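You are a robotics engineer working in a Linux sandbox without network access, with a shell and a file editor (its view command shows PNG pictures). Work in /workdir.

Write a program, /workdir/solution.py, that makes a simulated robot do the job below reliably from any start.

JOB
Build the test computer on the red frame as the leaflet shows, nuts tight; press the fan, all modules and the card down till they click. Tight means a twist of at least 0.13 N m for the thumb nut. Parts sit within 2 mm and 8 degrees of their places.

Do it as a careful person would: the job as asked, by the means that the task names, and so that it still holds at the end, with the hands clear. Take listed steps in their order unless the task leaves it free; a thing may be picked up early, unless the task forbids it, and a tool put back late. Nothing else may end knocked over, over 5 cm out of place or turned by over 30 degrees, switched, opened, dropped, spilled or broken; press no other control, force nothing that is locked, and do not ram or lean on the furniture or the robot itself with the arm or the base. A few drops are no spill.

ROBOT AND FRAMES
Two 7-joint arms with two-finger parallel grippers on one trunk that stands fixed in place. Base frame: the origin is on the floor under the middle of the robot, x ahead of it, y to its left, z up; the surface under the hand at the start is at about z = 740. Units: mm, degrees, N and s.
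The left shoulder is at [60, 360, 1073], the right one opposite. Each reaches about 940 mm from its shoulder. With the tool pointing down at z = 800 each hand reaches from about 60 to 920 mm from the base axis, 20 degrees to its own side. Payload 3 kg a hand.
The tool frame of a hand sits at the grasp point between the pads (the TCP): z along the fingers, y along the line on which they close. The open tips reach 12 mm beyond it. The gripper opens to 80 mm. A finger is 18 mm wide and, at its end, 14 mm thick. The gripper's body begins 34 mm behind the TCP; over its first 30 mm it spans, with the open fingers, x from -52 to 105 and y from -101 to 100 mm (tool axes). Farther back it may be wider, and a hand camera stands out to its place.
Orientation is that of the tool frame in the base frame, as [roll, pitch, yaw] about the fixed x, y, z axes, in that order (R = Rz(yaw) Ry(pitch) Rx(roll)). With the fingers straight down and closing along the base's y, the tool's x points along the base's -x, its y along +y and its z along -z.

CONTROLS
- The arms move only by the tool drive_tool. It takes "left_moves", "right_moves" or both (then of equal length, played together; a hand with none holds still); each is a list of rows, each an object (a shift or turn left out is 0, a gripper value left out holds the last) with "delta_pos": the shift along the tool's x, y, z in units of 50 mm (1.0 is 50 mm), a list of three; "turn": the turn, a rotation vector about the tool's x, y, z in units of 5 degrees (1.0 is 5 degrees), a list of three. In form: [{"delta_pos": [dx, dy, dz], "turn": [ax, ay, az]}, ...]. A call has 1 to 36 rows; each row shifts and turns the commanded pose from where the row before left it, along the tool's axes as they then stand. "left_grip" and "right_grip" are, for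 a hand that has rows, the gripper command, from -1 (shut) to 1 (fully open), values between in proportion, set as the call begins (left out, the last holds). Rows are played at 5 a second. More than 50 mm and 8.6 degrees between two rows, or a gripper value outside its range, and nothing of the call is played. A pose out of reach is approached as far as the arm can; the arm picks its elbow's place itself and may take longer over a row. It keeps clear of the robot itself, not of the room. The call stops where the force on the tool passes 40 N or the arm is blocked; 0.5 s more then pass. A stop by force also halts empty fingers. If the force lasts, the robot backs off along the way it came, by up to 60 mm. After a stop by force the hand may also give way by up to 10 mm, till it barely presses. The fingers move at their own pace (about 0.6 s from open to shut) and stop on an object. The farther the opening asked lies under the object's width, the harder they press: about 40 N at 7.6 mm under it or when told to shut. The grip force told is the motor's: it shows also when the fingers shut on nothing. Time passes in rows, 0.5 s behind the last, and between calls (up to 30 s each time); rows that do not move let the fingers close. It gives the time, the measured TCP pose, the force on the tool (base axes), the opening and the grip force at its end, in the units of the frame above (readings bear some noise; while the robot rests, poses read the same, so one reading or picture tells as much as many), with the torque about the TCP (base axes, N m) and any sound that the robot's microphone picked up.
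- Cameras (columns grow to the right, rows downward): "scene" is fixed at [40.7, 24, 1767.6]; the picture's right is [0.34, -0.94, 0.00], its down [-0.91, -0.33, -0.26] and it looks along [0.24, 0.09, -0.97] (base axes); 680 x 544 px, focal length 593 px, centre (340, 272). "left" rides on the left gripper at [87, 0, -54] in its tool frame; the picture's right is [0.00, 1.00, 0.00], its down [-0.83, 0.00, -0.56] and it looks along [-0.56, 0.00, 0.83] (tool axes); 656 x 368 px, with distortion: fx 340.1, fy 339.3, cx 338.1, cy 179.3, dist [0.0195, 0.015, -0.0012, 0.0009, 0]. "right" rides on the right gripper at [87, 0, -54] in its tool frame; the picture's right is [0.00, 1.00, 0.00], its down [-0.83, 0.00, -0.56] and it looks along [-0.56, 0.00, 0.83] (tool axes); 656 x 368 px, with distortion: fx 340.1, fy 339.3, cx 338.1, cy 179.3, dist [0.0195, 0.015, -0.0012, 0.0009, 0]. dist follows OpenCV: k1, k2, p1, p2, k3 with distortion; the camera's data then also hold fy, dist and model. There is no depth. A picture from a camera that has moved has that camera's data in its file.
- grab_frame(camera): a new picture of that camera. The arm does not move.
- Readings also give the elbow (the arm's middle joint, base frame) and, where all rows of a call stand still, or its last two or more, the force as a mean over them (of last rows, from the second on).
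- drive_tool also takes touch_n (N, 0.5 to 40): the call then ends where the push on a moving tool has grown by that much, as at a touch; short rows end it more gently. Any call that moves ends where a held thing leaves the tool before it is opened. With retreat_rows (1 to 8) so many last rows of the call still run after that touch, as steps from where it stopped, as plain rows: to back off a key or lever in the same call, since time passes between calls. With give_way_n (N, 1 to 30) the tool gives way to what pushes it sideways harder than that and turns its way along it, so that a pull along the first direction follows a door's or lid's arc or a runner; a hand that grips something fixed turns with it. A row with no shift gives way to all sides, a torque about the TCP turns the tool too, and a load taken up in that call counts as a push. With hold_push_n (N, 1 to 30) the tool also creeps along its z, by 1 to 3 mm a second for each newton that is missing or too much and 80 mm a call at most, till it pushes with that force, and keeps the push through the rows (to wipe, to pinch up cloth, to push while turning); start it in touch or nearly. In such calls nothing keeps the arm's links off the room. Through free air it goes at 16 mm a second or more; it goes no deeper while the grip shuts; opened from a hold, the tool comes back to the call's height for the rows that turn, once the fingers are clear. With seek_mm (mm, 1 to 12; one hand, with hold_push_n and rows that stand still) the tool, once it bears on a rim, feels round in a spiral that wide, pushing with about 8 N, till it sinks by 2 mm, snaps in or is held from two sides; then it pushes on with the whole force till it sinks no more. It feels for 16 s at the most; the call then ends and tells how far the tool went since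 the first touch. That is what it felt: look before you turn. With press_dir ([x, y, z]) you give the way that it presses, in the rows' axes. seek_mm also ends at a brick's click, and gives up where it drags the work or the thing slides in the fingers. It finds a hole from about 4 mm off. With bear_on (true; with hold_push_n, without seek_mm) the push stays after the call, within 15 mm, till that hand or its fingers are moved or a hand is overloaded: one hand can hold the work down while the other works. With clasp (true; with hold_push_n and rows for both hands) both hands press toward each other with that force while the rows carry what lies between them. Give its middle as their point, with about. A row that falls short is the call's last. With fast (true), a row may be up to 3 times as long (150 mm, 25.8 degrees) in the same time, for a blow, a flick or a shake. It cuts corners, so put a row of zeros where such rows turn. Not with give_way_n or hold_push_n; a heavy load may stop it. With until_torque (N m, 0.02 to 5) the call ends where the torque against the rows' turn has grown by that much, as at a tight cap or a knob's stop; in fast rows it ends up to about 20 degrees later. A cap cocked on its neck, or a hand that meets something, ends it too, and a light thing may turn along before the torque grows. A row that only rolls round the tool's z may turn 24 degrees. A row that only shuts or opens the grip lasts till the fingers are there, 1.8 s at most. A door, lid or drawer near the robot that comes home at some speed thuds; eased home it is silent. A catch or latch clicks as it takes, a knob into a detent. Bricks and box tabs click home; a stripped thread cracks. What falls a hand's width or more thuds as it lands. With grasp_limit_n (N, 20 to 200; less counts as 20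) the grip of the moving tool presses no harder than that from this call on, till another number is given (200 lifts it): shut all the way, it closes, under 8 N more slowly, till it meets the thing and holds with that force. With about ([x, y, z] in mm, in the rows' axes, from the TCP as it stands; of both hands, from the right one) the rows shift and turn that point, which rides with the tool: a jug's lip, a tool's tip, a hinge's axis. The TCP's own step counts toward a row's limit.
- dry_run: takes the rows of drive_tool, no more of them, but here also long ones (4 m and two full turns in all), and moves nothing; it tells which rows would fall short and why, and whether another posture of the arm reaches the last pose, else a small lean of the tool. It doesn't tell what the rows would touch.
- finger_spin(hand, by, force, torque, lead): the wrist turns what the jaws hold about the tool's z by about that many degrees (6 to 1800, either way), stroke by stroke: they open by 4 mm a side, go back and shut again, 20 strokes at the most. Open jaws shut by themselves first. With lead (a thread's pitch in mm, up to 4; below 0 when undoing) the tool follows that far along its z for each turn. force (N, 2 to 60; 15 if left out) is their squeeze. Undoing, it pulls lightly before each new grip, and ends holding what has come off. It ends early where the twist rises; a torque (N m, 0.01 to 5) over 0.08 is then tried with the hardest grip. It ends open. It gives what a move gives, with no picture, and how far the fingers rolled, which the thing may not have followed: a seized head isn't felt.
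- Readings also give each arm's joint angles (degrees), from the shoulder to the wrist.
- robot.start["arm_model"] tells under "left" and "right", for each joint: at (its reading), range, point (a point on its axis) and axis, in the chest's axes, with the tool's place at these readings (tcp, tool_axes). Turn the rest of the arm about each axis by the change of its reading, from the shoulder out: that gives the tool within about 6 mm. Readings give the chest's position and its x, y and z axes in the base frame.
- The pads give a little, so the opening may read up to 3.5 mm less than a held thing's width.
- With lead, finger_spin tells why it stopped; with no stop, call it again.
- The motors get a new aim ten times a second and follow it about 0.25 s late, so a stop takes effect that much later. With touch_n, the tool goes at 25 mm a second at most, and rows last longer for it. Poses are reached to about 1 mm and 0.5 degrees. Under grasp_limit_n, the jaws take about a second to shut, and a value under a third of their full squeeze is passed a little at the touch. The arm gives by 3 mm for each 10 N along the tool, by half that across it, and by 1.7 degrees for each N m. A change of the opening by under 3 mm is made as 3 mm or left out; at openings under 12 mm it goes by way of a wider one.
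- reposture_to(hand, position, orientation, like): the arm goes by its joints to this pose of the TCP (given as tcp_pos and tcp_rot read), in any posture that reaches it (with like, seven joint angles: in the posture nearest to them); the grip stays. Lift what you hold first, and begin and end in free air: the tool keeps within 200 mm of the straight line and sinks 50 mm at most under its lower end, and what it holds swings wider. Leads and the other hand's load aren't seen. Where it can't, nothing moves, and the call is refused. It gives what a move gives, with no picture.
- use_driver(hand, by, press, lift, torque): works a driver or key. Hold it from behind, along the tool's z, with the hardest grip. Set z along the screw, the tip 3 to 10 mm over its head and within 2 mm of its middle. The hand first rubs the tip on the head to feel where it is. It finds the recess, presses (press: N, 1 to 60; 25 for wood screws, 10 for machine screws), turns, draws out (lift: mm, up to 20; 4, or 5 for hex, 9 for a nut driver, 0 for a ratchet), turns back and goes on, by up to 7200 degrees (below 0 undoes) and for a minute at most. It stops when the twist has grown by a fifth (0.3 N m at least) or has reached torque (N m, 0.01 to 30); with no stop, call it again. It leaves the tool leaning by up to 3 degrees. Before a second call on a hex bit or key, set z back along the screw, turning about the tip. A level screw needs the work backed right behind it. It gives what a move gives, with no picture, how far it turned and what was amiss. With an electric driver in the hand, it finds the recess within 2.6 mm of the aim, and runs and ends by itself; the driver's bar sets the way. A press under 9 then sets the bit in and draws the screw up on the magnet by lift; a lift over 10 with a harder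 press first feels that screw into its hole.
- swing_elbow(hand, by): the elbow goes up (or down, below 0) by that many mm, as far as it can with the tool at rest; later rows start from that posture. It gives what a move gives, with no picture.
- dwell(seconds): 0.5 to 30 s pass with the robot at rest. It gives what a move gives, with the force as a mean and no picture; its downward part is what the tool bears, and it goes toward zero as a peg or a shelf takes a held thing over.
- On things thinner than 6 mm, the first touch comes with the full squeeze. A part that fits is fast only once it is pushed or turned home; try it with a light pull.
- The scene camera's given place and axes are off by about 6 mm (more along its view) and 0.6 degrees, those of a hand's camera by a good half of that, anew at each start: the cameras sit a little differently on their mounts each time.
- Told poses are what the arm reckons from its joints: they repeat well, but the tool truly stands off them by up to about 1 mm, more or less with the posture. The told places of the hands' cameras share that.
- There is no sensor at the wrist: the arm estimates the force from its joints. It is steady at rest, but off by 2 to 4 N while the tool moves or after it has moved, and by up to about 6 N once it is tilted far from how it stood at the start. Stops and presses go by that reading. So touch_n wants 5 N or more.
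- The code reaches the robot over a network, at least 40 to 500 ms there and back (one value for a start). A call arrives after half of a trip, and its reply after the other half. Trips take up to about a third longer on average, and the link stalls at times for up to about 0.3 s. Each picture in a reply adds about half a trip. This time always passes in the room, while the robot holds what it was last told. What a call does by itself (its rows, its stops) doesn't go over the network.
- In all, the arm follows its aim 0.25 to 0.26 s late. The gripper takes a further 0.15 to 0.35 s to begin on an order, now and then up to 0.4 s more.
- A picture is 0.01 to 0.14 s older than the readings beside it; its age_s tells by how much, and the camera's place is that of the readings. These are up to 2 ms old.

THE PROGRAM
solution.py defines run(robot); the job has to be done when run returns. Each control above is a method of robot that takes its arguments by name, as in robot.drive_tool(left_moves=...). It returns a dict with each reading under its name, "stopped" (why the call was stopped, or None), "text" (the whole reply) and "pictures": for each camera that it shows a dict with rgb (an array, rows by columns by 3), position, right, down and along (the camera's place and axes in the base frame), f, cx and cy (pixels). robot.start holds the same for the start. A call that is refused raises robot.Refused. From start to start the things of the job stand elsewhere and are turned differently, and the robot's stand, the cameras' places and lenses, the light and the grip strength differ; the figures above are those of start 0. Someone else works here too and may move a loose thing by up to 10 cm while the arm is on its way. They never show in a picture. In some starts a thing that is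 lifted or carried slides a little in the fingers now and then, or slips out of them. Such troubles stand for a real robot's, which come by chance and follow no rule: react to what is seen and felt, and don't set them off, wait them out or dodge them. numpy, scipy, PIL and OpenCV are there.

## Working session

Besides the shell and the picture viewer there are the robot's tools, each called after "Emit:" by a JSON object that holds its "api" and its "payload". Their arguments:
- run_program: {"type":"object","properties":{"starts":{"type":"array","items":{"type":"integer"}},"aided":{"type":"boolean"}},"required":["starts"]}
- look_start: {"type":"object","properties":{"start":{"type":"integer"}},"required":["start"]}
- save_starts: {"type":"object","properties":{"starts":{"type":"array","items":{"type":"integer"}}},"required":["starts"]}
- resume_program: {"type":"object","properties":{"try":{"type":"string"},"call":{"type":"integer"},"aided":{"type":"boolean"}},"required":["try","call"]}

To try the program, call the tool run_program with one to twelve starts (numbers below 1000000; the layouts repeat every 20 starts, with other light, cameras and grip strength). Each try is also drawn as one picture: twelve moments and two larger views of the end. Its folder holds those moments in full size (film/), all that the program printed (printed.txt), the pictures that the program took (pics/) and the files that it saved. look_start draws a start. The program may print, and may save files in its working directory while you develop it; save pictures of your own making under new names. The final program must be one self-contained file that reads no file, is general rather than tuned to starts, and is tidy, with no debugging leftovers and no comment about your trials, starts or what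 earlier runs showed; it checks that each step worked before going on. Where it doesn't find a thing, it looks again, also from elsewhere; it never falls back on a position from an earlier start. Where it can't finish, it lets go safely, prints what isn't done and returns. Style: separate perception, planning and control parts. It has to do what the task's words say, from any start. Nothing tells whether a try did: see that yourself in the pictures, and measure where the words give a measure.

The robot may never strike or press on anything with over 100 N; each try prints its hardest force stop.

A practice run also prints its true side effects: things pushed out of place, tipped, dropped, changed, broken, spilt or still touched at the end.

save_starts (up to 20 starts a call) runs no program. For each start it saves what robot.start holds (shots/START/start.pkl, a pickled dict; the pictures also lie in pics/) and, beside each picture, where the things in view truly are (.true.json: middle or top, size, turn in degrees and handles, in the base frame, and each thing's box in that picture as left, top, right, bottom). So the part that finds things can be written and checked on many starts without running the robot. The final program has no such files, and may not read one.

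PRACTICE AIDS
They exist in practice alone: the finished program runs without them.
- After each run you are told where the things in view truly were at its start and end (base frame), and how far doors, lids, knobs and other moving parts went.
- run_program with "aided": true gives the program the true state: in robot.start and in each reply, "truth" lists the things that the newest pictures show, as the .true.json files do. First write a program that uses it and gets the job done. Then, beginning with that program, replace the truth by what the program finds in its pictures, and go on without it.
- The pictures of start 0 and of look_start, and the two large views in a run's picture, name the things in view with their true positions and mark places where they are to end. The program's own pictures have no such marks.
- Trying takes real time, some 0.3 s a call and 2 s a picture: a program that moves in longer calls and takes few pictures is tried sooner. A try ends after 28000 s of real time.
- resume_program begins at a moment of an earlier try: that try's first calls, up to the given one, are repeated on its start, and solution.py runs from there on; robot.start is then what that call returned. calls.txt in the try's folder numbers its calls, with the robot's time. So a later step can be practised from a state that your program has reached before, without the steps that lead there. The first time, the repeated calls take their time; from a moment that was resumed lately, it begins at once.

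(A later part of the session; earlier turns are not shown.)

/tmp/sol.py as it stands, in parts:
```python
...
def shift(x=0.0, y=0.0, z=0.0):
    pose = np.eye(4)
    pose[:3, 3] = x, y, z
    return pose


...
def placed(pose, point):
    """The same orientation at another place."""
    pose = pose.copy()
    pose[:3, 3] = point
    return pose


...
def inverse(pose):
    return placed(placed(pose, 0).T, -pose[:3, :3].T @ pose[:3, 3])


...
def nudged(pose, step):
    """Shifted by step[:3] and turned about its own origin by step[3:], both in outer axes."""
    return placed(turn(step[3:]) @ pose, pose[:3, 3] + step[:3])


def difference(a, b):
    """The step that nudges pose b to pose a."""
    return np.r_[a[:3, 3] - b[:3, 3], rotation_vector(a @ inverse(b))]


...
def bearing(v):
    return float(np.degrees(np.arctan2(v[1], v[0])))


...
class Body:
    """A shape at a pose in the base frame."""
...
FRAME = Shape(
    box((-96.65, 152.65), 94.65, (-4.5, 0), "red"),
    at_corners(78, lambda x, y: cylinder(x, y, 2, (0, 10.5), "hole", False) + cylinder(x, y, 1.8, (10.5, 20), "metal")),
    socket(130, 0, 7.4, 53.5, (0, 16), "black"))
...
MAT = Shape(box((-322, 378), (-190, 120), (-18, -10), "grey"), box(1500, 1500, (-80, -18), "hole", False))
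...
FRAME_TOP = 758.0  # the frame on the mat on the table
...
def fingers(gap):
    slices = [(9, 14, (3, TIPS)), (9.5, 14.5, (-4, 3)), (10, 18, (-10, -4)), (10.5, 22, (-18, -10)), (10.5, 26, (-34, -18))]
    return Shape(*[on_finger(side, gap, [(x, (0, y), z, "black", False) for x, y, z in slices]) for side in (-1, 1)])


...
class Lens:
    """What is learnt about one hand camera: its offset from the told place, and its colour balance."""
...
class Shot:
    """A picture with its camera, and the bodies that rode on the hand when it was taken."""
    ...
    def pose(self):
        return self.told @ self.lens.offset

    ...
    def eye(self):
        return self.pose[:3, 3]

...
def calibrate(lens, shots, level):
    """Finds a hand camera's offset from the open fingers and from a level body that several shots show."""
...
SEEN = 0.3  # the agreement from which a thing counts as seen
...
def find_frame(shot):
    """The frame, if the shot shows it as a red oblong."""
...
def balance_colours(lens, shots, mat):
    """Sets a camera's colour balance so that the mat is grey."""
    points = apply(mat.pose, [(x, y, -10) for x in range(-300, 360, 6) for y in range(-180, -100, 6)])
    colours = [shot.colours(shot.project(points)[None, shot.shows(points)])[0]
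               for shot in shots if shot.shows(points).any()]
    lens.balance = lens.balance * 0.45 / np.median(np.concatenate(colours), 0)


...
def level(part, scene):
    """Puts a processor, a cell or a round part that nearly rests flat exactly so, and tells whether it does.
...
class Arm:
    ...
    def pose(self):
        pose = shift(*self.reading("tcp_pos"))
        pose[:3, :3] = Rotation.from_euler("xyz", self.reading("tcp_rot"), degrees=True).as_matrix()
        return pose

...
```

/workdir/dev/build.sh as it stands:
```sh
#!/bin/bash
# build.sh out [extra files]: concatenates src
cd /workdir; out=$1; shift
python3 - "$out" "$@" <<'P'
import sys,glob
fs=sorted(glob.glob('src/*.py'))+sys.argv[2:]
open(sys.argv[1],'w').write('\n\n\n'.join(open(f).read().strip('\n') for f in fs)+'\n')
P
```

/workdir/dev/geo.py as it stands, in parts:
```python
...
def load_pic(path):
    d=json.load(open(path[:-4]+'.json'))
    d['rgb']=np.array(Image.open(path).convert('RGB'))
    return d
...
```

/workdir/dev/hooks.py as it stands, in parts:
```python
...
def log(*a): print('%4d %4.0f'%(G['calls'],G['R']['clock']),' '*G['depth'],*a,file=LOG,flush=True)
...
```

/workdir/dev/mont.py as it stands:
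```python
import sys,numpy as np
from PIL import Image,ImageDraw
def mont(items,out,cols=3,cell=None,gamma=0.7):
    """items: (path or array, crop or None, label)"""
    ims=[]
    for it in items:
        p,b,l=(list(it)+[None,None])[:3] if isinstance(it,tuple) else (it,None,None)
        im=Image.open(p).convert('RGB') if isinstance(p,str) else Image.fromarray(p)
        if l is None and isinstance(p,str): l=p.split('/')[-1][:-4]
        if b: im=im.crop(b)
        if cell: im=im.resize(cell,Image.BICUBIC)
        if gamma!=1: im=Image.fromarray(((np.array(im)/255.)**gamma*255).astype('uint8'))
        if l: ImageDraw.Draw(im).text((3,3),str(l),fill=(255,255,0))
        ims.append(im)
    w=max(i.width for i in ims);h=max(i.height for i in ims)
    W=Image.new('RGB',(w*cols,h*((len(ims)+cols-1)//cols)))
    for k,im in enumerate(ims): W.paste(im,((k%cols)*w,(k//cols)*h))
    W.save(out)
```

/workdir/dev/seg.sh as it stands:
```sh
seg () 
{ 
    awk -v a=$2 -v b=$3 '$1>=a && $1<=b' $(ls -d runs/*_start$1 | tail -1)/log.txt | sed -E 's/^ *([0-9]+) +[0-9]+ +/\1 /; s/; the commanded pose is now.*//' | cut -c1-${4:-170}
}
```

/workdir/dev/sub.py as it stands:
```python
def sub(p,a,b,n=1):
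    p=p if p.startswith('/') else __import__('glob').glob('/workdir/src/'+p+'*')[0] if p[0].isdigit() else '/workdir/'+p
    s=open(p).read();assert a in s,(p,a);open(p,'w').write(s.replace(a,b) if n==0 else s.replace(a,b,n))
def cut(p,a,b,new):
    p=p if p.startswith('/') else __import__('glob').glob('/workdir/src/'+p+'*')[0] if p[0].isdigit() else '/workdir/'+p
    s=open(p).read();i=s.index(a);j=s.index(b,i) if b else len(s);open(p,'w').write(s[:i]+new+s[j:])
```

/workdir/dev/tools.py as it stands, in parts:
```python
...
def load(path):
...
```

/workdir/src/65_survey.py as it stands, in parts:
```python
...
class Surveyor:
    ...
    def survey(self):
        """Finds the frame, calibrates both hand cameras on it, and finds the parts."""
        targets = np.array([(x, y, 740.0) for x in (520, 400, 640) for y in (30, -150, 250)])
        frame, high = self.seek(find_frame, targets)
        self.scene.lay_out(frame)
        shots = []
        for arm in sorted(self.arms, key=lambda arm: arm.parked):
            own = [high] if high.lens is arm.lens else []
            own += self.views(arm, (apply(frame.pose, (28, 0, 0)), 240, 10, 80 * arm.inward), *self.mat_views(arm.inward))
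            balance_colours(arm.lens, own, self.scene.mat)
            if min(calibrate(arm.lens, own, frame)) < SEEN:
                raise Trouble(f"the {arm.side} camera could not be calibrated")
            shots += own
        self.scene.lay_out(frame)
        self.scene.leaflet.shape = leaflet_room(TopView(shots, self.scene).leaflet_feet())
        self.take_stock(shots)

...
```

```bash
cd /workdir; sed -n 130,260p src/30_vision.py; grep -h calib runs/062*/log.txt runs/055*/log.txt | awk '{$2="";print}' | cut -c1-110
```

```text
        depth, what = map(np.array, zip(*[first_hit(scene, eye, rays + s * across) for s in (-0.15, 0.15)]))
        behind = (depth - 1) * length
        own = (what[..., 0] == 0) & ((np.abs(behind) < 1) | (what[..., 1] == source[:, 0]) & (what[..., 2] == 3))
        own &= behind > -3
        flush = own.all(0) & (what[0, :, 2:] == what[1, :, 2:]).all(1)
        keep = own.any(0) & ~(~own & (behind < -1)).any(0) & ~flush
        self.local, self.source, rays, across = local[keep], source[keep], rays[keep], across[keep]
        near = what[:, keep, 3]
        self.materials = np.array([first_hit(scene, eye, rays + s * across)[1][:, 3] for s in (-2.2, 2.2)])
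        # A crease within one material shows faintly; an edge with another close beside it is read less exactly.
        self.worth = np.where(near[0] == near[1], 0.35, 1.0) * np.where((near == self.materials).all(0), 1.0, 0.4)
        self.variance = EDGE_NOISE ** 2 + self.source[:, 4] * (MODEL_ERROR * shot.focal[0] / length[keep]) ** 2
        self.normal = unit(shot.project(eye + rays + across) - shot.project(eye + rays))
        self.target, self.weight = np.zeros(len(rays)), np.zeros(len(rays))

    def sweep(self, reach):
        """Finds the one shift in the picture that suits all edges best, and tells how well (0 to 1)."""
        if not len(self.local):
            return 0.0
        pixels = self.shot.project(apply(self.body.pose, self.local))
        steps = np.arange(-(reach // 1.5), reach // 1.5 + 1) * 1.5
        shifts = np.stack(np.meshgrid(steps, steps), -1).reshape(-1, 2)
        shifts = shifts[np.linalg.norm(shifts, axis=1) <= reach]
        few = slice(None, None, len(pixels) // 120 + 1)
        places = pixels[few, None] + shifts
        sides = [self.shot.colours(places + s * self.normal[few, None]) for s in (-2.0, 2.0)]
        tints = [tint(side) for side in sides]
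        strength = np.linalg.norm(sides[0] - sides[1], axis=2) / ((tints[0] + tints[1])[..., 2] / 2 + 0.15)
        first, second = self.materials[:, few, None]
        score = self.shot.suit(tints[0], first) * self.shot.suit(tints[1], second) / (1 + (0.15 / (strength + 1e-6)) ** 2)
        total = self.worth[few] @ (score * self.shot.inside(places)) / (self.worth[few].sum() + 3)
        best = (total * (1 - 0.15 * (shifts ** 2).sum(1) / reach ** 2)).argmax()
        self.target, self.weight = ((pixels + shifts[best]) * self.normal).sum(1), self.worth * total[best]
        return float(total[best])

    def search(self, reach):
        """Finds the best edge within reach pixels of each point; over a long reach they all go together."""
        if reach > 8 or not len(self.local):
            self.sweep(reach)
            return
        pixels = self.shot.project(apply(self.body.pose, self.local))
        steps = np.arange(-2 * reach - 5, 2 * reach + 6) / 2
        line = pixels[:, None] + steps[:, None] * self.normal[:, None]
        along = (self.normal[:, ::-1] * (-1, 1))[:, None]
        colours = sum(self.shot.colours(line + s * along) for s in (-1.2, 0, 1.2)) / 3
        tints = tint(colours)
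        slope = np.linalg.norm(colours[:, 2:] - colours[:, :-2], axis=2)[:, 3:-3]
        before, peak, after = slope[:, :-2], slope[:, 1:-1], slope[:, 2:]
        first, second = self.materials[:, :, None]
        suits = self.shot.suit(tints[:, :-10], first) * self.shot.suit(tints[:, 10:], second)
        swapped = likeness(tints[:, :-10], second) * likeness(tints[:, 10:], first)
        suits = suits * np.where(first == second, 1, 1 - 0.5 * swapped / np.maximum(suits, swapped))
        strength = peak / (tints[:, 5:-5, 2] + 0.1)
        score = suits * strength ** 2 / (strength ** 2 + 0.06 ** 2) * ((peak >= before) & (peak > after))
        score = score * self.shot.inside(line[:, 5:-5], 3) * np.where(first == second, 1, 2)
        best = (score * np.exp(-(steps[5:-5] / reach) ** 2)).argmax(1)
        rows = np.arange(len(best))
        a, b, c = before[rows, best], peak[rows, best], after[rows, best]
        fine = np.clip((a - c) / np.minimum(a - 2 * b + c, -1e-6) / 4, -0.25, 0.25)
        self.target = (pixels * self.normal).sum(1) + steps[5:-5][best] + fine
        self.weight = self.worth * np.minimum(score[rows, best], 1)

    def errors(self):
        """Pixels from each edge point to its edge, and how these shrink as the point moves."""
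        points, pose = apply(self.body.pose, self.local), self.shot.pose
        seen = apply(inverse(pose), points)
        slope = np.c_[self.normal, -(self.normal * seen[:, :2]).sum(1) / seen[:, 2]]
        slope = (slope * self.shot.focal[0] / seen[:, 2:]) @ pose[:3, :3].T
        return self.target - (self.shot.project(points) * self.normal).sum(1), slope, points


def levers(slope, points, origin):
    """How pixels change with a shift (mm) and a turn (degrees) about the origin."""
    return np.c_[slope, np.radians(np.cross(points - origin, slope))]


def robust_weights(trace, errors, scale):
    return trace.weight / (1 + (errors / scale) ** 2) ** 2 / trace.variance


def agreement(traces):
    """The share of the expected edges that the pictures show within a pixel."""
    found = sum((trace.weight * np.exp(-trace.errors()[0] ** 2)).sum() for trace in traces)
    return found / (sum(trace.worth.sum() for trace in traces) + 5)


def fit(body, shots, freedom, others=(), reaches=(8, 4, 2, 2), axes=None):
    """Moves a body till its edges lie on those in the shots, and returns their agreement.

    freedom tells how far it may be off (three shifts, three turns), in the base's axes or in those of axes.
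    """
    basis = np.kron(np.eye(2), np.eye(3) if axes is None else axes[:3, :3].T)
    prior = basis.T @ np.diag(1 / np.maximum(freedom, 1e-3) ** 2) @ basis
    start, traces = body.pose, []
    for reach in reaches:
        traces = [Trace(shot, body, [*others, *shot.riders]) for shot in shots]
        for trace in traces:
            trace.search(reach)
        for scale in (reach, reach / 2, max(reach / 3, 0.8)):
            matrix, vector = prior.copy(), prior @ difference(start, body.pose)
            for trace in traces:
                errors, slope, points = trace.errors()
                rows = levers(slope, points, body.pose[:3, 3])
                weighted = rows.T * robust_weights(trace, errors, scale)
                matrix += weighted @ rows
                vector += weighted @ errors
            body.pose = nudged(body.pose, np.linalg.solve(matrix, vector))
    return agreement(traces)


def calibrate(lens, shots, level):
    """Finds a hand camera's offset from the open fingers and from a level body that several shots show."""
    prior = np.diag(1 / np.array([3, 3, 5, 0.4, 0.4, 0.4, 10, 10, 0.5, 0.01, 0.01, 10]) ** 2)
    start = placed(level.pose, (*level.pose[:2, 3], FRAME_TOP))
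    for reach in (30, 6, 3, 2, 2):
        traces = [Trace(shot, level, shot.riders) for shot in shots]
        traces += [Trace(shot, Body(face, shot.tool), []) for shot in shots for face in FINGER_FACES]
        for trace in traces:
            trace.search(reach)
        for scale in (reach, reach / 2, max(reach / 3, 0.8)):
            matrix, vector = prior.copy(), prior @ np.r_[difference(np.eye(4), lens.offset), difference(start, level.pose)]
            for trace in traces:
                errors, slope, points = trace.errors()
                rows = np.c_[-levers(slope, points, trace.shot.eye) @ np.kron(np.eye(2), trace.shot.told[:3, :3]),
                             levers(slope, points, level.pose[:3, 3]) * (trace.body is level)]
                weighted = rows.T * robust_weights(trace, errors, scale) * (1 if trace.body is level else 4)
                matrix += weighted @ rows
                vector += weighted @ errors
            step = np.linalg.solve(matrix, vector)
            lens.offset, level.pose = nudged(lens.offset, step[:6]), nudged(level.pose, step[6:])
    return agreement(traces[:len(shots)]), agreement(traces[len(shots):])
11  calib 0.77 0.85 [-1.9 1.4 4.4 -0.3 0.1 0.2] [425.3 178.4 757.4] -89.96 5
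20  calib 0.74 0.78 [-0.7 -1.6 1.2 -0.2 0.2 0.3] [426.2 178.7 757.4] -90.04 4
11  calib 0.75 0.85 [ -4.9 1. -10.4 -0.2 0.2 -0.1] [576.9 -22.1 757.6] -89.99 5
20  calib 0.75 0.82 [-0.6 1.6 -2.9 0.1 0.3 -0. ] [576.3 -22.4 757.7] -90.04 4
11  calib 0.73 0.86 [ 1.5 -0.4 6. -0.4 -0.2 0. ] [475.9 78.8 757. ] -89.94 5
20  calib 0.73 0.83 [-3. -1.4 4.6 -0.2 0. -0.2] [475.8 78.3 757.6] -89.96 4
11  calib 0.75 0.85 [ 0.9 2.9 0.8 0. -0.3 -0.1] [426.5 126.6 757.7] -90.13 5
20  calib 0.72 0.83 [-3.3 -2.6 2.5 0.1 0.2 0. ] [425.9 128.4 757.7] -89.95 4
11  calib 0.76 0.83 [-3.3 0.1 -1.8 0.1 -0.1 -0.2] [575.6 178.1 757.1] -90.00 5
20  calib 0.75 0.86 [-1.2 0.7 -3.9 0.1 0.3 -0. ] [576. 177.9 757.4] -89.98 4
11  calib 0.78 0.85 [-0.9 0.8 0.2 0.3 0.1 0.1] [526.3 127.1 757.3] -90.11 5
20  calib 0.75 0.86 [-1.2 -0.8 -4.7 0. 0.3 -0.1] [525.9 127.8 757.4] -89.98 4
11  calib 0.76 0.86 [ 1.7 0.5 -4.6 0.1 0. 0.1] [526. 28.2 756.9] -89.91 5
20  calib 0.73 0.82 [-0.3 -0.6 -2.5 -0.3 0.1 -0.1] [525.8 27.2 756.9] -89.95 4
11  calib 0.76 0.84 [ 0.9 0.7 1. -0.3 0.4 0. ] [425.8 77.8 757.3] -90.03 5
20  calib 0.73 0.80 [-2.8 0.5 1.1 -0.1 0.3 0. ] [425.5 78.3 756.9] -89.87 4
11  calib 0.70 0.82 [-0.8 3.8 4.4 0.2 -0.3 -0. ] [475.6 27.7 757.1] -90.11 5
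20  calib 0.71 0.83 [ 2.3 1.9 2.9 -0.1 0.3 -0. ] [475.7 29. 757.7] -89.91 4
11  calib 0.77 0.83 [ 4.2 0.6 0.1 -0. -0.1 0.1] [625.9 127.1 757.3] -90.06 5
20  calib 0.72 0.87 [ 0.5 -0.8 5.2 -0.3 -0.1 -0. ] [625.9 127.9 757.8] -90.00 4
11  calib 0.74 0.84 [ 0.2 1.7 -6.8 -0.2 0.5 0.1] [476.7 28.1 757.2] -90.00 5
20  calib 0.71 0.87 [ 1.1 3. 1.7 -0.2 0.1 -0.2] [475.8 27.6 757.7] -89.99 4
11  calib 0.61 0.60 [ 0.7 1.2 -5.6 -0. 0.2 0.1] [472.4 172.4 766.6] -90.15 5
20  calib 0.76 0.85 [-0.6 2.8 -1.7 -0.2 0.2 -0.1] [475.4 178.7 757.7] -89.94 4
11  calib 0.73 0.86 [-4.5 2. 2.5 0.1 0. 0. ] [475.7 77.8 757.3] -90.08 5
20  calib 0.73 0.84 [-2.7 0.8 0.5 0.3 -0.3 0.3] [475.8 77.3 757.3] -90.03 4
11  calib 0.76 0.81 [ 3.4 0.9 2.2 0.6 0.1 -0. ] [576.1 178.3 757.5] -90.03 5
20  calib 0.76 0.88 [-3.9 0.2 -0.5 -0.2 0.1 -0. ] [575.8 178.8 757.8] -89.88 4
11  calib 0.74 0.86 [-0.4 -0.2 -3.7 -0. -0.3 -0.2] [525.8 126.5 757.5] -90.13 5
20  calib 0.75 0.83 [ 1.7 -1.3 -0.4 -0.4 0.3 0.1] [525.7 127.8 757.1] -90.03 4
11  calib 0.76 0.84 [ 1.3 -3.1 -0.1 -0. 0.1 -0.3] [475.4 28.1 757. ] -90.01 5
20  calib 0.73 0.81 [ 3.3 -2. -2.3 -0. 0.4 -0. ] [476.4 27.5 756.9] -89.99 4
11  calib 0.73 0.81 [-0.8 -0.3 8. 0. 0.2 -0.1] [477. 26.5 757.3] -90.05 5
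20  calib 0.74 0.81 [-1. -2. 3.2 -0.2 0.1 -0.4] [477. 27.2 757.4] -90.10 4
11  calib 0.72 0.86 [-2.9 2.5 -8.6 0.3 0. -0.3] [426. -21.8 757.1] -89.96 5
20  calib 0.69 0.80 [ 0.6 0.4 4.1 -0. 0.4 -0.2] [425.3 -22. 757.2] -89.96 4
11  calib 0.73 0.86 [ 2.8 2. -3.2 0.3 -0. 0. ] [476.4 -21.7 757.8] -90.00 5
20  calib 0.74 0.80 [-0.8 -1. -1.9 0. 0. -0. ] [476.2 -22.1 757.2] -90.03 4
11  calib 0.79 0.83 [-1.7 -2.9 0.1 0.1 -0.2 0.1] [475.8 127.8 757.1] -90.04 5
22  calib 0.74 0.87 [-1.5 -0.7 -6.9 -0.2 -0.2 0.1] [476.3 128.1 757.7] -89.99 4
11  calib 0.76 0.85 [ 0.4 1.3 -4.1 0.6 0.2 0.3] [426.3 127.5 757.2] -89.97 5
20  calib 0.73 0.83 [ 0.6 1.1 1.9 -0.1 0.2 0.2] [425.6 127.7 757.4] -89.91 4
11  calib 0.76 0.83 [ 0.9 2.2 8.1 -0.1 0. -0.2] [426. 127.9 757.3] -89.95 5
20  calib 0.72 0.79 [ 2. -0.7 2.5 -0.1 -0.5 -0.3] [426.3 127.7 757.4] -90.00 4
11  calib 0.74 0.84 [-0.2 0.6 7.6 0.1 0. 0.2] [575.9 127.8 757.6] -90.01 5
20  calib 0.77 0.87 [ 3.3 -1.4 -5.1 0. 0.2 -0.2] [576. 128.2 757.6] -89.97 4
11  calib 0.76 0.88 [ 0.1 -0.4 -7.6 0.3 0.2 0.3] [475.8 -21.7 756.9] -89.96 5
20  calib 0.73 0.79 [-0.3 -4.7 0.1 -0.4 0.1 0. ] [476.1 -22.6 757.6] -90.01 4
```

View /workdir/runs/062_start609/film.png

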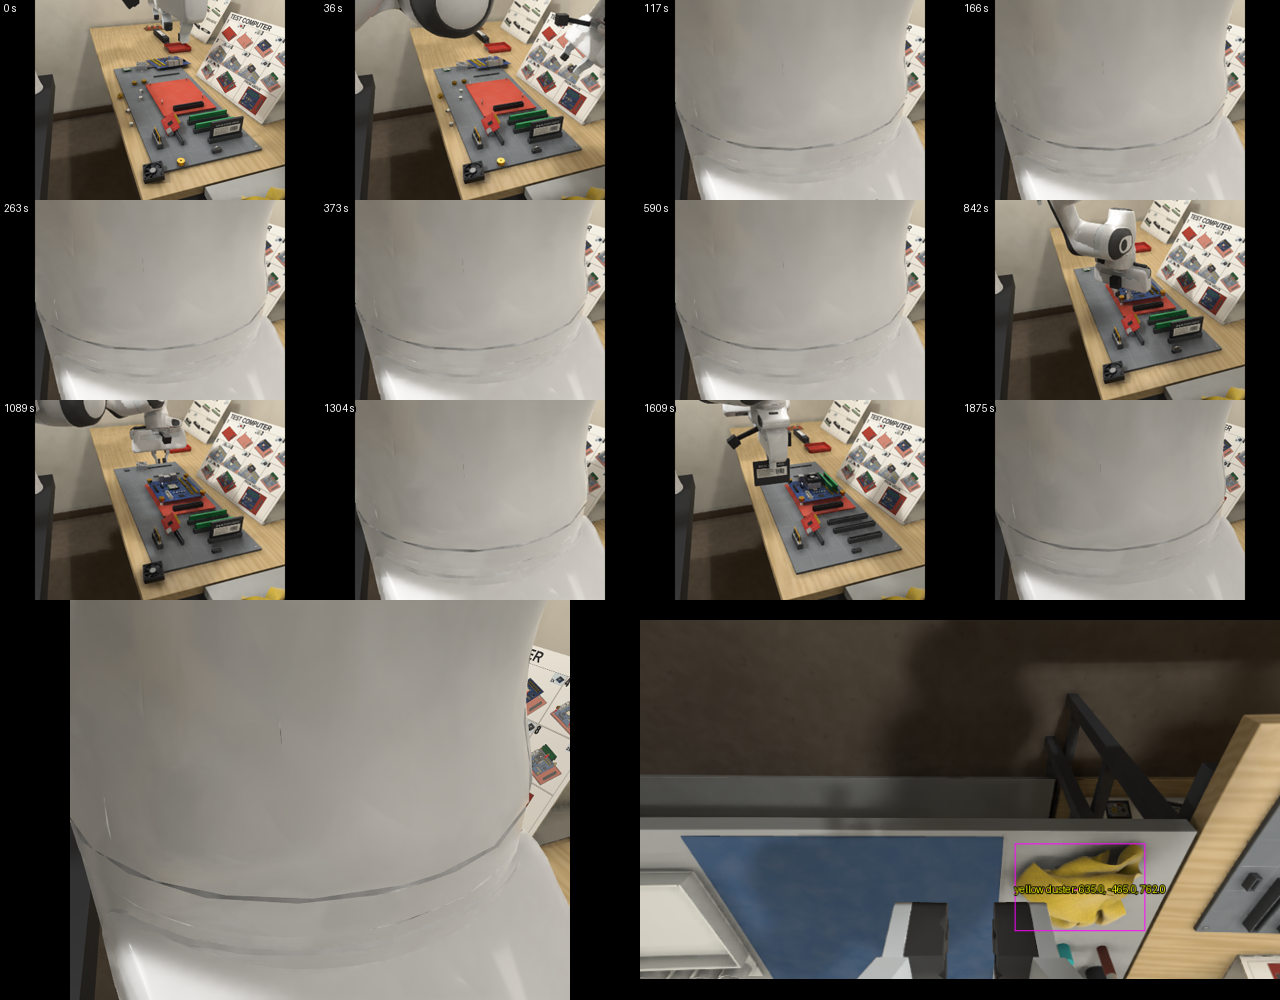

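```bash
cd /workdir; cat > dev/verify.py <<'E'
"""verify.py RUN: the last picture of each try, and the count of clicks and tight nuts"""
import sys,glob,os,re;sys.path.insert(0,'/workdir/dev')
from mont import mont
from PIL import Image
import numpy as np
it=[]
for d in sorted(glob.glob(f'/workdir/runs/{sys.argv[1]}_start*')):
    pics=sorted(glob.glob(d+'/pics/*.png'),key=lambda f:int(os.path.basename(f).split('_')[0]))
    it.append((np.array(Image.open(pics[-int(sys.argv[2]) if len(sys.argv)>2 else -1]).convert('RGB').resize((492,276))),None,d[-3:]))
    if os.path.exists(d+'/log.txt'):
        t=open(d+'/log.txt').read();print(d[-3:],'click',len(re.findall(r'PUSH.*CLICK|PUSH.* yes',t)),len(re.findall('heard: [^\']*click',t)),'tight',t.count('torque asked'),'sits',t.count('sits True'),'lost',re.findall(r'the ([a-z ]+) is no longer',t))
mont(it,'/tmp/m1.png',cols=4,gamma=1)
E
python3 dev/verify.py 062 2; grep -E "PUSH|spin|screw" runs/062_start609/log.txt | cut -c1-130 | head -14
cat > /tmp/t_cal.py <<'E'
import sys;sys.path.insert(0,'/workdir/dev')
from tools import *
def first_shots(r):
    d='/workdir/runs/'+r;st=pickle.load(open(d+'/start.pkl','rb'))
    pics=sorted((f for f in glob.glob(d+'/pics/*.png') if not os.path.basename(f).startswith('000')),key=lambda f:int(os.path.basename(f).split('_')[0]))[:9]
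    A=load(sorted(glob.glob(d+'/state*.pk'))[0])[3];L={'left':Lens(),'right':Lens()};out=[]
    for f in pics:
        side=f[:-4].split('_')[-1];s=Shot(load_pic(f),L[side]);s.tool=s.told@inverse(A[side=='left'][1]);s.riders=[Body(fingers(80),s.tool)];s.side=side;out.append(s)
    return out
if __name__=='__main__':
    S=first_shots('062_start611');print([s.side for s in S])
    fr=find_frame(S[0]);print(fr.pose[:3,3],bearing(fr.pose[:3,0]))
    own=[s for s in S if s.side==S[0].side];balance_colours(S[0].lens,own,Body(MAT,fr.pose));print(S[0].lens.balance)
    print(calibrate(S[0].lens,own,fr),difference(S[0].lens.offset,np.eye(4)),fr.pose[:3,3])
    print(calibrate(S[0].lens,own,fr),difference(S[0].lens.offset,np.eye(4)),fr.pose[:3,3])
    print(calibrate(S[0].lens,own,fr),difference(S[0].lens.offset,np.eye(4)),fr.pose[:3,3])
E
python3 /tmp/t_cal.py
```

```text
600 click 0 0 tight 4 sits 19 lost []
601 click 0 0 tight 4 sits 21 lost []
602 click 0 0 tight 4 sits 21 lost ['board', 'clock cell', 'clock cell']
603 click 0 0 tight 4 sits 20 lost ['heat sink', 'drive']
604 click 0 0 tight 4 sits 21 lost []
605 click 0 0 tight 4 sits 20 lost ['card']
606 click 0 0 tight 4 sits 20 lost []
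607 click 0 0 tight 4 sits 20 lost []
608 click 0 0 tight 4 sits 21 lost []
609 click 0 0 tight 4 sits 19 lost ['memory module']
610 click 0 0 tight 4 sits 21 lost []
611 click 0 0 tight 0 sits 1 lost []
 224  500   ! finger_spin ['fingers rolled: 218.0', 'strokes: 4', 'stopped: the twist at the wrist rose to the torque asked for']
 273  646   ! finger_spin ['fingers rolled: 252.0', 'strokes: 4', 'stopped: the twist at the wrist rose to the torque asked for']
 321  788   ! finger_spin ['fingers rolled: 193.0', 'strokes: 4', 'stopped: the twist at the wrist rose to the torque asked for']
 369  980   ! finger_spin ['fingers rolled: 394.0', 'strokes: 10', 'stopped: the twist at the wrist rose to the torque asked for']
 484 1189   PUSH fan grip (20,) no 10 left 0.5 (0.8 -0.6|0.3 0.0 0.00) F[ 0.6 -0.7  1.2] gap 48.8
 504 1219   PUSH fan tips (28, 35) clicked 12 [ 0.1  0.6 -3.   0.   0.3 -0.1] F[ 3.7 -2.6  3.6] gap 0.0
 572 1372   PUSH memo grip (20,) no 9 left 1.9 (-0.2 0.6|0.1 -0.1 0.16) F[1.9 0.4 0.6] gap 4.8
 597 1411   PUSH memo tips (28, 35) clicked 15 [-1.5  1.1 -2.2  0.   0.1  0.1] F[ 1.  -4.7  2.9] gap 0.0
 672 1561   PUSH memo grip (20,) clicked 14 left -0.2 (-0.1 0.4|0.1 0.2 0.06) F[ 1.9 -2.3  3. ] gap 4.8
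 809 1807   PUSH card grip (20, 27, 34) clicked 31 left -0.3 (-0.2 -1.1|-0.4 -0.1 -0.22) F[ 1.  -2.1  1.8] gap 0.8
 846 1864   PUSH powe grip (20,) clicked 12 left -0.4 (-0.1 0.0|0.2 -0.1 -0.03) F[2.5 9.1 2.3] gap 9.2
['left', 'left', 'left', 'left', 'left', 'right', 'right', 'right', 'right']
[470.34 170.01 761.31] -90.02127413116226
[1.16 1.13 1.12]
(np.float64(0.6108836743083641), np.float64(0.519447270356992)) [ 1.36  1.43 -4.26 -0.15  0.24  0.13] [473.39 173.34 765.84]
(np.float64(0.6509775833429903), np.float64(0.6687167774255413)) [ 3.15  2.41 -0.6  -0.18  0.25  0.11] [474.61 175.25 762.2 ]
(np.float64(0.7668047555034685), np.float64(0.8193369990777212)) [ 5.55  3.5   4.05 -0.29  0.19  0.09] [476.53 177.17 757.63]
```

View /tmp/m1.png

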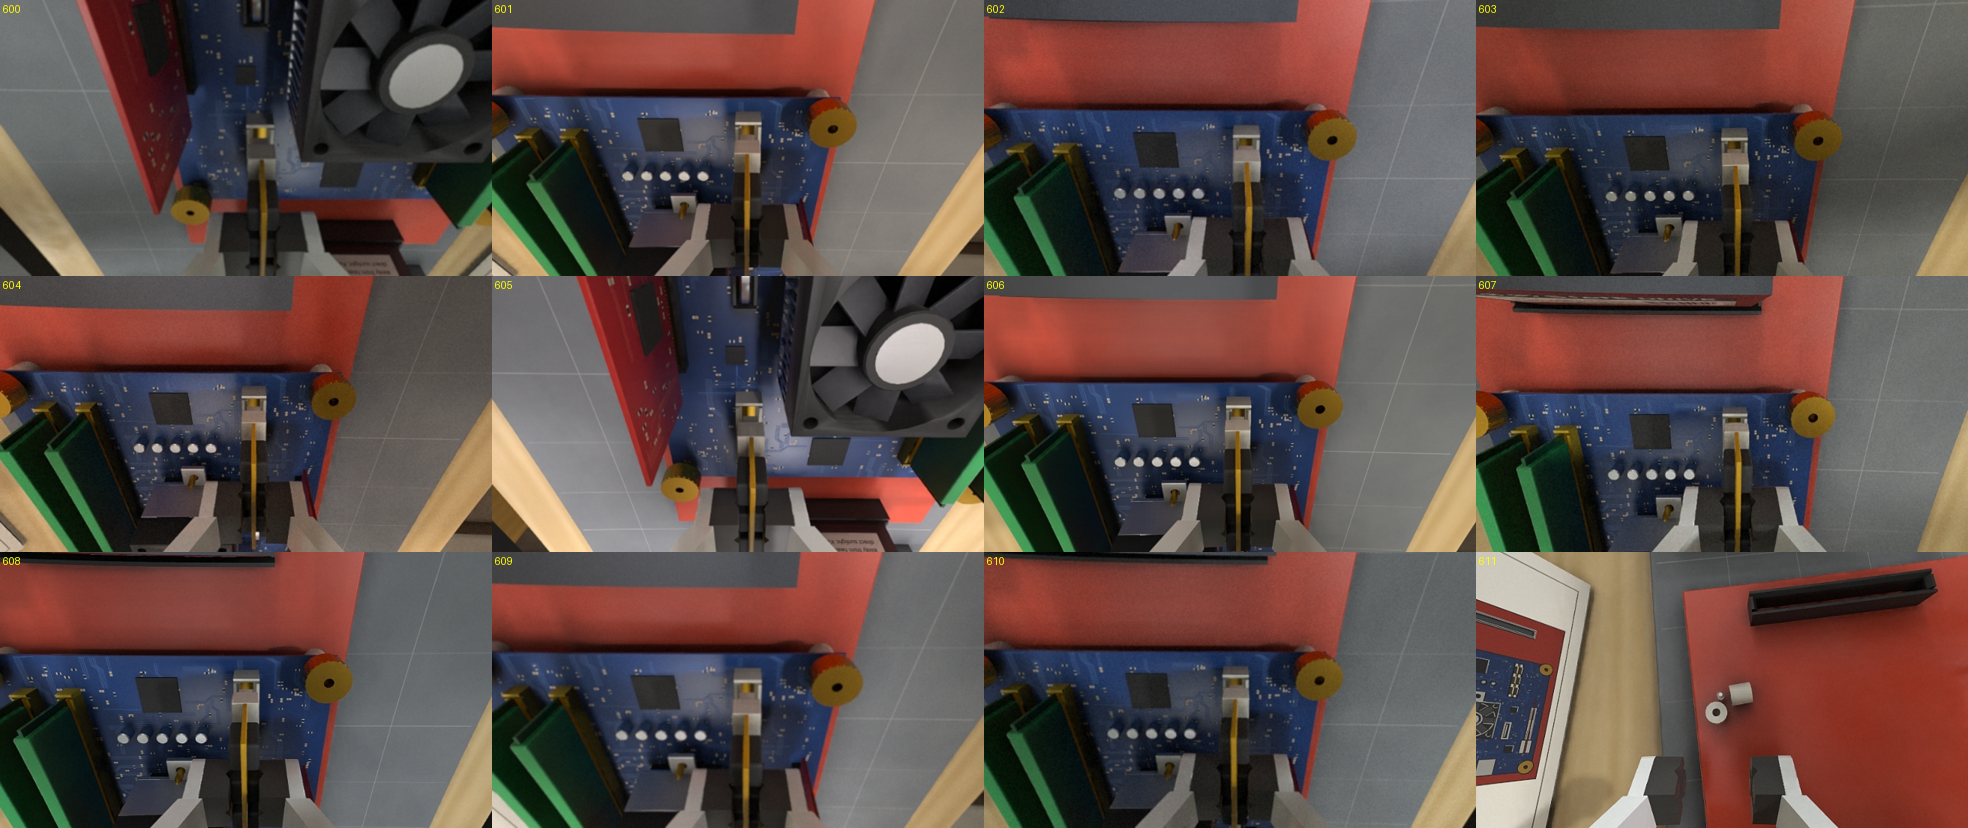

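```bash
cd /workdir; for s in 600 601 602 603 604 605 606 607 608 609 610; do echo -n "$s clicked $(grep -c 'PUSH.*clicked' runs/062_start$s/log.txt); "; done; echo; for s in 603 604 607; do grep -B3 -A2 "passed its limit" runs/062_start$s/log.txt | sed -E 's/; the commanded pose is now.*//; s/^ *([0-9]+) +[0-9]+ +/\1 /' | cut -c1-150; echo; done; . dev/seg.sh; seg 600 398 425 130; echo; seg 602 72 90 130; seg 602 116 130 130;  seg 610 218 232 130
```

```text
600 clicked 5; 601 clicked 5; 602 clicked 5; 603 clicked 5; 604 clicked 5; 605 clicked 5; 606 clicked 5; 607 clicked 5; 608 clicked 5; 609 clicked 5; 610 clicked 5; 
722 touch_down 1 [-0.  43.8 10.6  0.3  0.  -0. ]  -> [ 0.4 43.5  1.2  0.6 -0.1 -0.1] F[ 0.  -0.3  0.7] gap 0.0
730 bear 8 [-0.2 43.6  1.1 -0.  -0.3  0.3] F[ 0.1 -0.2 25.7] gap 0.0
736 bear 2 [-0.8 43.4  0.6  0.2  0.  -0. ] F[ 1.   6.2 25.8] gap 0.0
740 ! drive_tool ['stopped in row 2 (right hand): the force on the tool passed its limit at 40 N (the readings are from after the stop); the commande'
740 PUSH memo tips (26,) no 18 [-1.  43.6 -1.4 -0.2  0.3 -0. ] F[ 0.  -0.6  1.2] gap 0.0
744 touch_down 1 [-0.   0.5 11.2 -0.1 -0.1 -0. ]  -> [ 0.9  0.  -1.1 -0.1 -0.1 -0. ] F[ 0.5 -0.9  1.2] gap 0.0

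630 touch_down 1 [ 0.1 -0.3 11.  -0.3  0.  -0. ]  -> [ 0.8 -0.1  0.9 -0.3  0.  -0. ] F[ 1.3 -0.5  1.3] gap 0.0
637 bear 7 [ 0.4  0.2  0.6  0.2 -0.1  0.1] F[ 1.1  0.2 27.1] gap 0.0
647 bear 4 [ 0.1  0.3  0.1 -0.1 -0.3  0.3] F[-0.2  2.8 35.8] gap 0.0
653 ! drive_tool ['heard: snap', 'stopped in row 8 (left hand): the force on the tool passed its limit at 40 N (the readings are from after the stop);
658 PUSH memo tips (28, 35) clicked 28 [-0.1 -0.2 -2.2  0.  -0.  -0. ] F[ 2.  -1.3  5.9] gap 0.0
661 base board 0.69 [ 0.5 -0.2 -0.1 -0.1] total [-3.4 -1.7  0.1  0.6]

173 take nut [225.1  32.6 746.4] t0 left cost 1.8 lean 0 open 33  
175 reloc nut 0.82 [ 0.3 -0.3  0.   0.   0.   0. ] t0 
177 reloc nut 0.39 [0.1 0.  0.  0.  0.  0. ] t0 
178 ! drive_tool ['stopped in row 6 (left hand): the force on the tool passed its limit at 40 N (the readings are from after the stop); the commanded'
180 closed gap 17.7 [-0.6 -0.5  0.4] F [ 0.8 -1.1  0.3]
185 held 0.66 [-0.5  0.1 -0.5  0.  -0.2 -0. ] [-1.1  0.1 11.4]  

398 reloc processor 0.26 [ 0.  -0.1 -0.   0.1 -0.   0.1] t2 
401 closed gap 36.4 [-0.2 -0.1 -3.1] F [1.2 1.1 1.2]
406 SEEK 0.35 0.05 [0. 0. 0. 0. 0. 0.]
406 held 0.35 [ 0.1  0.  -0.2 -0.1  1.6 -0. ] [ 0.4  0.  10.5]  
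406 base board 0.64 [ 0.4 -0.3 -0.2  0. ] total [-1.2 -2.1  0.2  0.3]
408 SEEK 0.35 0.05 [0. 0. 0. 0. 0. 0.]
408 held 0.35 [ 0.1 -0.  -0.1 -0.1  0.2  0. ] [ 0.4  0.  10.5]  
408 base board 0.26 [-0.   0.   0.1  0. ] total [-1.2 -2.   0.2  0.3]
408 TROUBLE Astray the computer is not where it was
409 SEEK 0.34 0.05 [0. 0. 0. 0. 0. 0.]
409 held 0.34 [ 0.1  0.  -0.  -0.1  0.2  0. ] [ 0.5  0.  10.5]  
412 EXAMINE firm True
412 examined False True False
415 SEEK 0.36 0.05 [0. 0. 0. 0. 0. 0.]
415 held 0.36 [-0.2 -0.1  0.  -0.1  0.2 -0. ] [ 0.4 -0.  10.5]  
417 touch_down 1 left -10.9 (-127.5 273.0|-2.1 2.0 5.48)  -> left -18.6 (-127.5 273.2|-2.1 2.0 5.48) F[0.6 1.8 1.1] gap 36.4
423 take processor [291.2 460.1 757.4] t3 left cost 16.9 lean 17 open 51  

75 base frame 0.69 [ 0.1 -0.3 -0.1 -0. ] total [ 0.5  0.1 -0.4 -0. ]
75 sits True 0.83 [ 0.3 -0.6  0.7] t0.4 
75 === step 2 spacer real 407
75 take spacer [294.5 268.3 753.7] t0 left cost 5.5 lean 14 open 25  
79 reloc spacer 0.71 [-0.4  0.1 -0.   0.   0.   0. ] t0 
81 reloc spacer 0.11 [0. 0. 0. 0. 0. 0.] t0 
81 TROUBLE Lost the spacer is not where it was seen
88 stock - [] + spacer(294,268 t0 s45) n 18
116 base frame 0.77 [ 0.4  0.1 -0.   0.1] total [ 0.1  0.6 -0.3  0. ]
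116 sits True 0.82 [-0.6 -0.2  1.7] t0.6 
116 === step 3 spacer real 564
116 take spacer [602.9  -3.8 745.6] t89 left cost 33.5 lean 22 open 25 rest 
120 reloc spacer 0.19 [-1.2 -2.   0.   0.   0.   0.4] t89 
122 reloc spacer 0.01 [ 0.  -0.2  0.  -0.   0.   0. ] t89 
122 TROUBLE Lost the spacer is not where it was seen
129 stock - [] + spacer(651,30 t0 s69) n 18
129 take spacer [651.8  30.1 745.7] t0 left cost 2.4 lean 7 open 25  
218 base board 0.72 [-0.7  0.1  0.   0.6] total [1.  0.5 0.4 0.4]
218 sits True 0.66 [ 0.5 -0.5 -0.1] t0.6 
218 === step 6 thumb nut real 851
218 take nut [ 368.  -215.2  755.2] t0 left cost 1.6 lean 0 open 33  
222 reloc nut 0.65 [0.2 0.  0.  0.  0.  0. ] t0 
224 reloc nut 0.01 [-0. -0.  0.  0.  0.  0.] t0 
224 TROUBLE Lost the thumb nut is not where it was seen
231 stock - [] + nut(366,-291 t89 s62) n 18
231 take nut [ 273.8 -135.5  747.2] t0 right cost 2.4 lean 0 open 33  
```

```bash
cd /workdir; cat > dev/e.py <<'E'
from sub import *
cut('30','def calibrate(lens, shots, level):','    for reach in (30, 6, 3, 2, 2):','''def adjust(lens, shots, level):
    """Moves a hand camera and a level body till the shots suit that body and the open fingers; tells how well."""
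    prior = np.diag(1 / np.array([3, 3, 5, 0.4, 0.4, 0.4, 10, 10, 0.5, 0.01, 0.01, 10]) ** 2)
    start = placed(level.pose, (*level.pose[:2, 3], FRAME_TOP))
''')
s=open('/workdir/src/30_vision.py').read()
s+='''

def calibrate(lens, shots, frame):
    """Finds a hand camera's offset, from one first guess after another; tells whether the frame bears it out."""
    start, best = placed(frame.pose, (*frame.pose[:2, 3], FRAME_TOP)), (-np.inf, None, None)
    for guess in np.r_[np.zeros((1, 3)), 6 * np.eye(3), -6 * np.eye(3)]:
        lens.offset, frame.pose = shift(*guess), start
        adjust(lens, shots, frame)
        score = np.mean(adjust(lens, shots, frame)) - 0.05 * max(abs(frame.pose[2, 3] - FRAME_TOP) - 1.5, 0)
        best = max(best, (score, lens.offset, frame.pose), key=lambda entry: entry[0])
        if score > 0.74:
            break
    score, lens.offset, frame.pose = best
    return score > 0.5
'''
open('/workdir/src/30_vision.py','w').write(s)
sub('65',"if min(calibrate(arm.lens, own, frame)) < SEEN:","if not calibrate(arm.lens, own, frame):")
E
dev/py dev/e.py; grep -n "calibrate" -A4 dev/hooks.py | head; cat > /tmp/t_cal2.py <<'E'
import sys;sys.path.insert(0,'/tmp');sys.path.insert(0,'/workdir/dev')
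from t_cal import *
from multiprocessing import Pool
def job(r):
    cv2.setNumThreads(1);S=first_shots(r);rng=np.random.default_rng(int(r[-3:]));out=[]
    side=S[0].side;own=[s for s in S if s.side==side];L=own[0].lens
    fr=find_frame(own[0]);balance_colours(L,own,Body(MAT,fr.pose));t=time.time();ok=calibrate(L,own,fr);ref=fr.pose;off=L.offset;out.append(f'{r} {ok} {time.time()-t:.0f}s z{ref[2,3]:.1f}')
    true=[s.pose for s in own];orig=sol.adjust
    for k in range(3):
        e=nudged(np.eye(4),rng.normal(size=6)*(4,4,7,.4,.4,.4))
        for s,p in zip(own,true): s.told=p@e
        L.offset=np.eye(4);fr=find_frame(own[0]);n=[0]
        if fr is None: out.append('noframe');continue
        def cnt(*a): n[0]+=1;return orig(*a)
        f1=Body(FRAME,fr.pose);orig(L,own,f1);d1=np.abs(difference(f1.pose,ref)[:3]).max()
        sol.adjust=cnt;ok=calibrate(L,own,fr);sol.adjust=orig
        out.append(f'| {e[:3,3].round()} old {d1:.1f} new {ok} n{n[0]//2} {np.abs(difference(fr.pose,ref)[:3]).max():.1f} {np.abs(difference(own[0].pose,true[0])[:3]).max():.1f}')
    return ' '.join(out)
if __name__=='__main__':
    for o in Pool(2).map(job,[d.split('/')[-1] for d in sorted(glob.glob('/workdir/runs/062_start*'))]): print(o)
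E
time python3 /tmp/t_cal2.py
```

```text
50:@around_(GL,'calibrate')
51-def _(f,lens,shots,level):
52-    r=f(lens,shots,level);log('calib %.2f %.2f'%r,difference(lens.offset,np.eye(4)),level.pose[:3,3],'%.2f'%bearing(level.pose[:3,0]),len(shots));return r
53-@around_(GL,'take_stock')
54-def _(f,shots,scene,held,wanted=None):
062_start600 True 2s z757.3 | [-2. -0. -5.] old 0.0 new True n1 0.0 0.0 | [-0.  7.  6.] old 0.0 new True n1 0.0 0.0 noframe
062_start601 True 2s z757.4 | [ 3. -0.  4.] old 0.0 new True n1 0.0 0.0 | [ 5.  2. -5.] old 0.0 new True n1 0.0 0.0 | [0. 1. 3.] old 0.0 new True n1 0.0 0.0
062_start602 True 2s z756.6 | [ 2. -1. -9.] old 0.0 new True n1 0.0 0.0 | [ 3. -1. 13.] old 0.1 new True n1 0.0 0.0 | [2. 0. 1.] old 0.0 new True n1 0.0 0.0
062_start603 True 2s z757.8 | [-4.  0. -2.] old 0.0 new True n1 0.0 0.0 | [-7. -1. -7.] old 9.5 new True n2 0.0 0.0 | [ 1.  4. -1.] old 0.0 new True n1 0.0 0.0
062_start604 True 2s z757.2 | [-7.  0.  1.] old 0.0 new True n1 0.0 0.0 | [  7.  -5. -11.] old 11.1 new True n3 0.0 0.0 | [-8. -5.  5.] old 1.7 new True n1 0.0 0.0
062_start605 True 2s z757.1 | [ 4. -6. -4.] old 0.0 new True n1 0.0 0.0 | [ 4. -3.  7.] old 0.0 new True n1 0.0 0.0 | [ 3. -3.  5.] old 0.0 new True n1 0.0 0.0
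062_start606 True 2s z756.5 | [1. 6. 2.] old 0.0 new True n1 0.0 0.0 | [-6.  5.  4.] old 0.0 new True n1 0.0 0.0 | [ 8.  6. -1.] old 0.0 new True n1 0.0 0.0
062_start607 True 2s z757.6 | [-1. -1. -8.] old 0.0 new True n1 0.0 0.0 | [-1.  1.  5.] old 0.0 new True n1 0.0 0.0 | [ 6. -2. -3.] old 4.1 new True n1 0.0 0.0
062_start608 True 2s z756.8 | [ -1.   4. -11.] old 0.0 new True n1 0.0 0.0 | [-3.  3. 12.] old 0.1 new True n1 0.0 0.0 | [ 1. -1.  8.] old 0.0 new True n1 0.0 0.0
062_start609 True 2s z757.3 | [ 3. -1. 11.] old 0.0 new True n1 0.0 0.0 | [  1.  -2. -11.] old 0.0 new True n1 0.0 0.0 | [-2. -4.  3.] old 0.0 new True n1 0.0 0.0
062_start610 True 2s z757.1 | [8. 3. 2.] old 0.0 new True n1 0.0 0.0 | [-4. -3. -6.] old 0.0 new True n1 0.0 0.0 | [-7. -0. 13.] old 0.3 new True n1 0.0 0.0
062_start611 True 3s z757.6 | [5. 2. 4.] old 0.0 new True n1 0.0 0.0 | [-4.  0.  9.] old 0.0 new True n1 0.0 0.0 | [ 5. -5. 12.] old 0.1 new True n1 0.0 0.0
real	1m9.950s
user	2m9.265s
sys	0m4.102s
```

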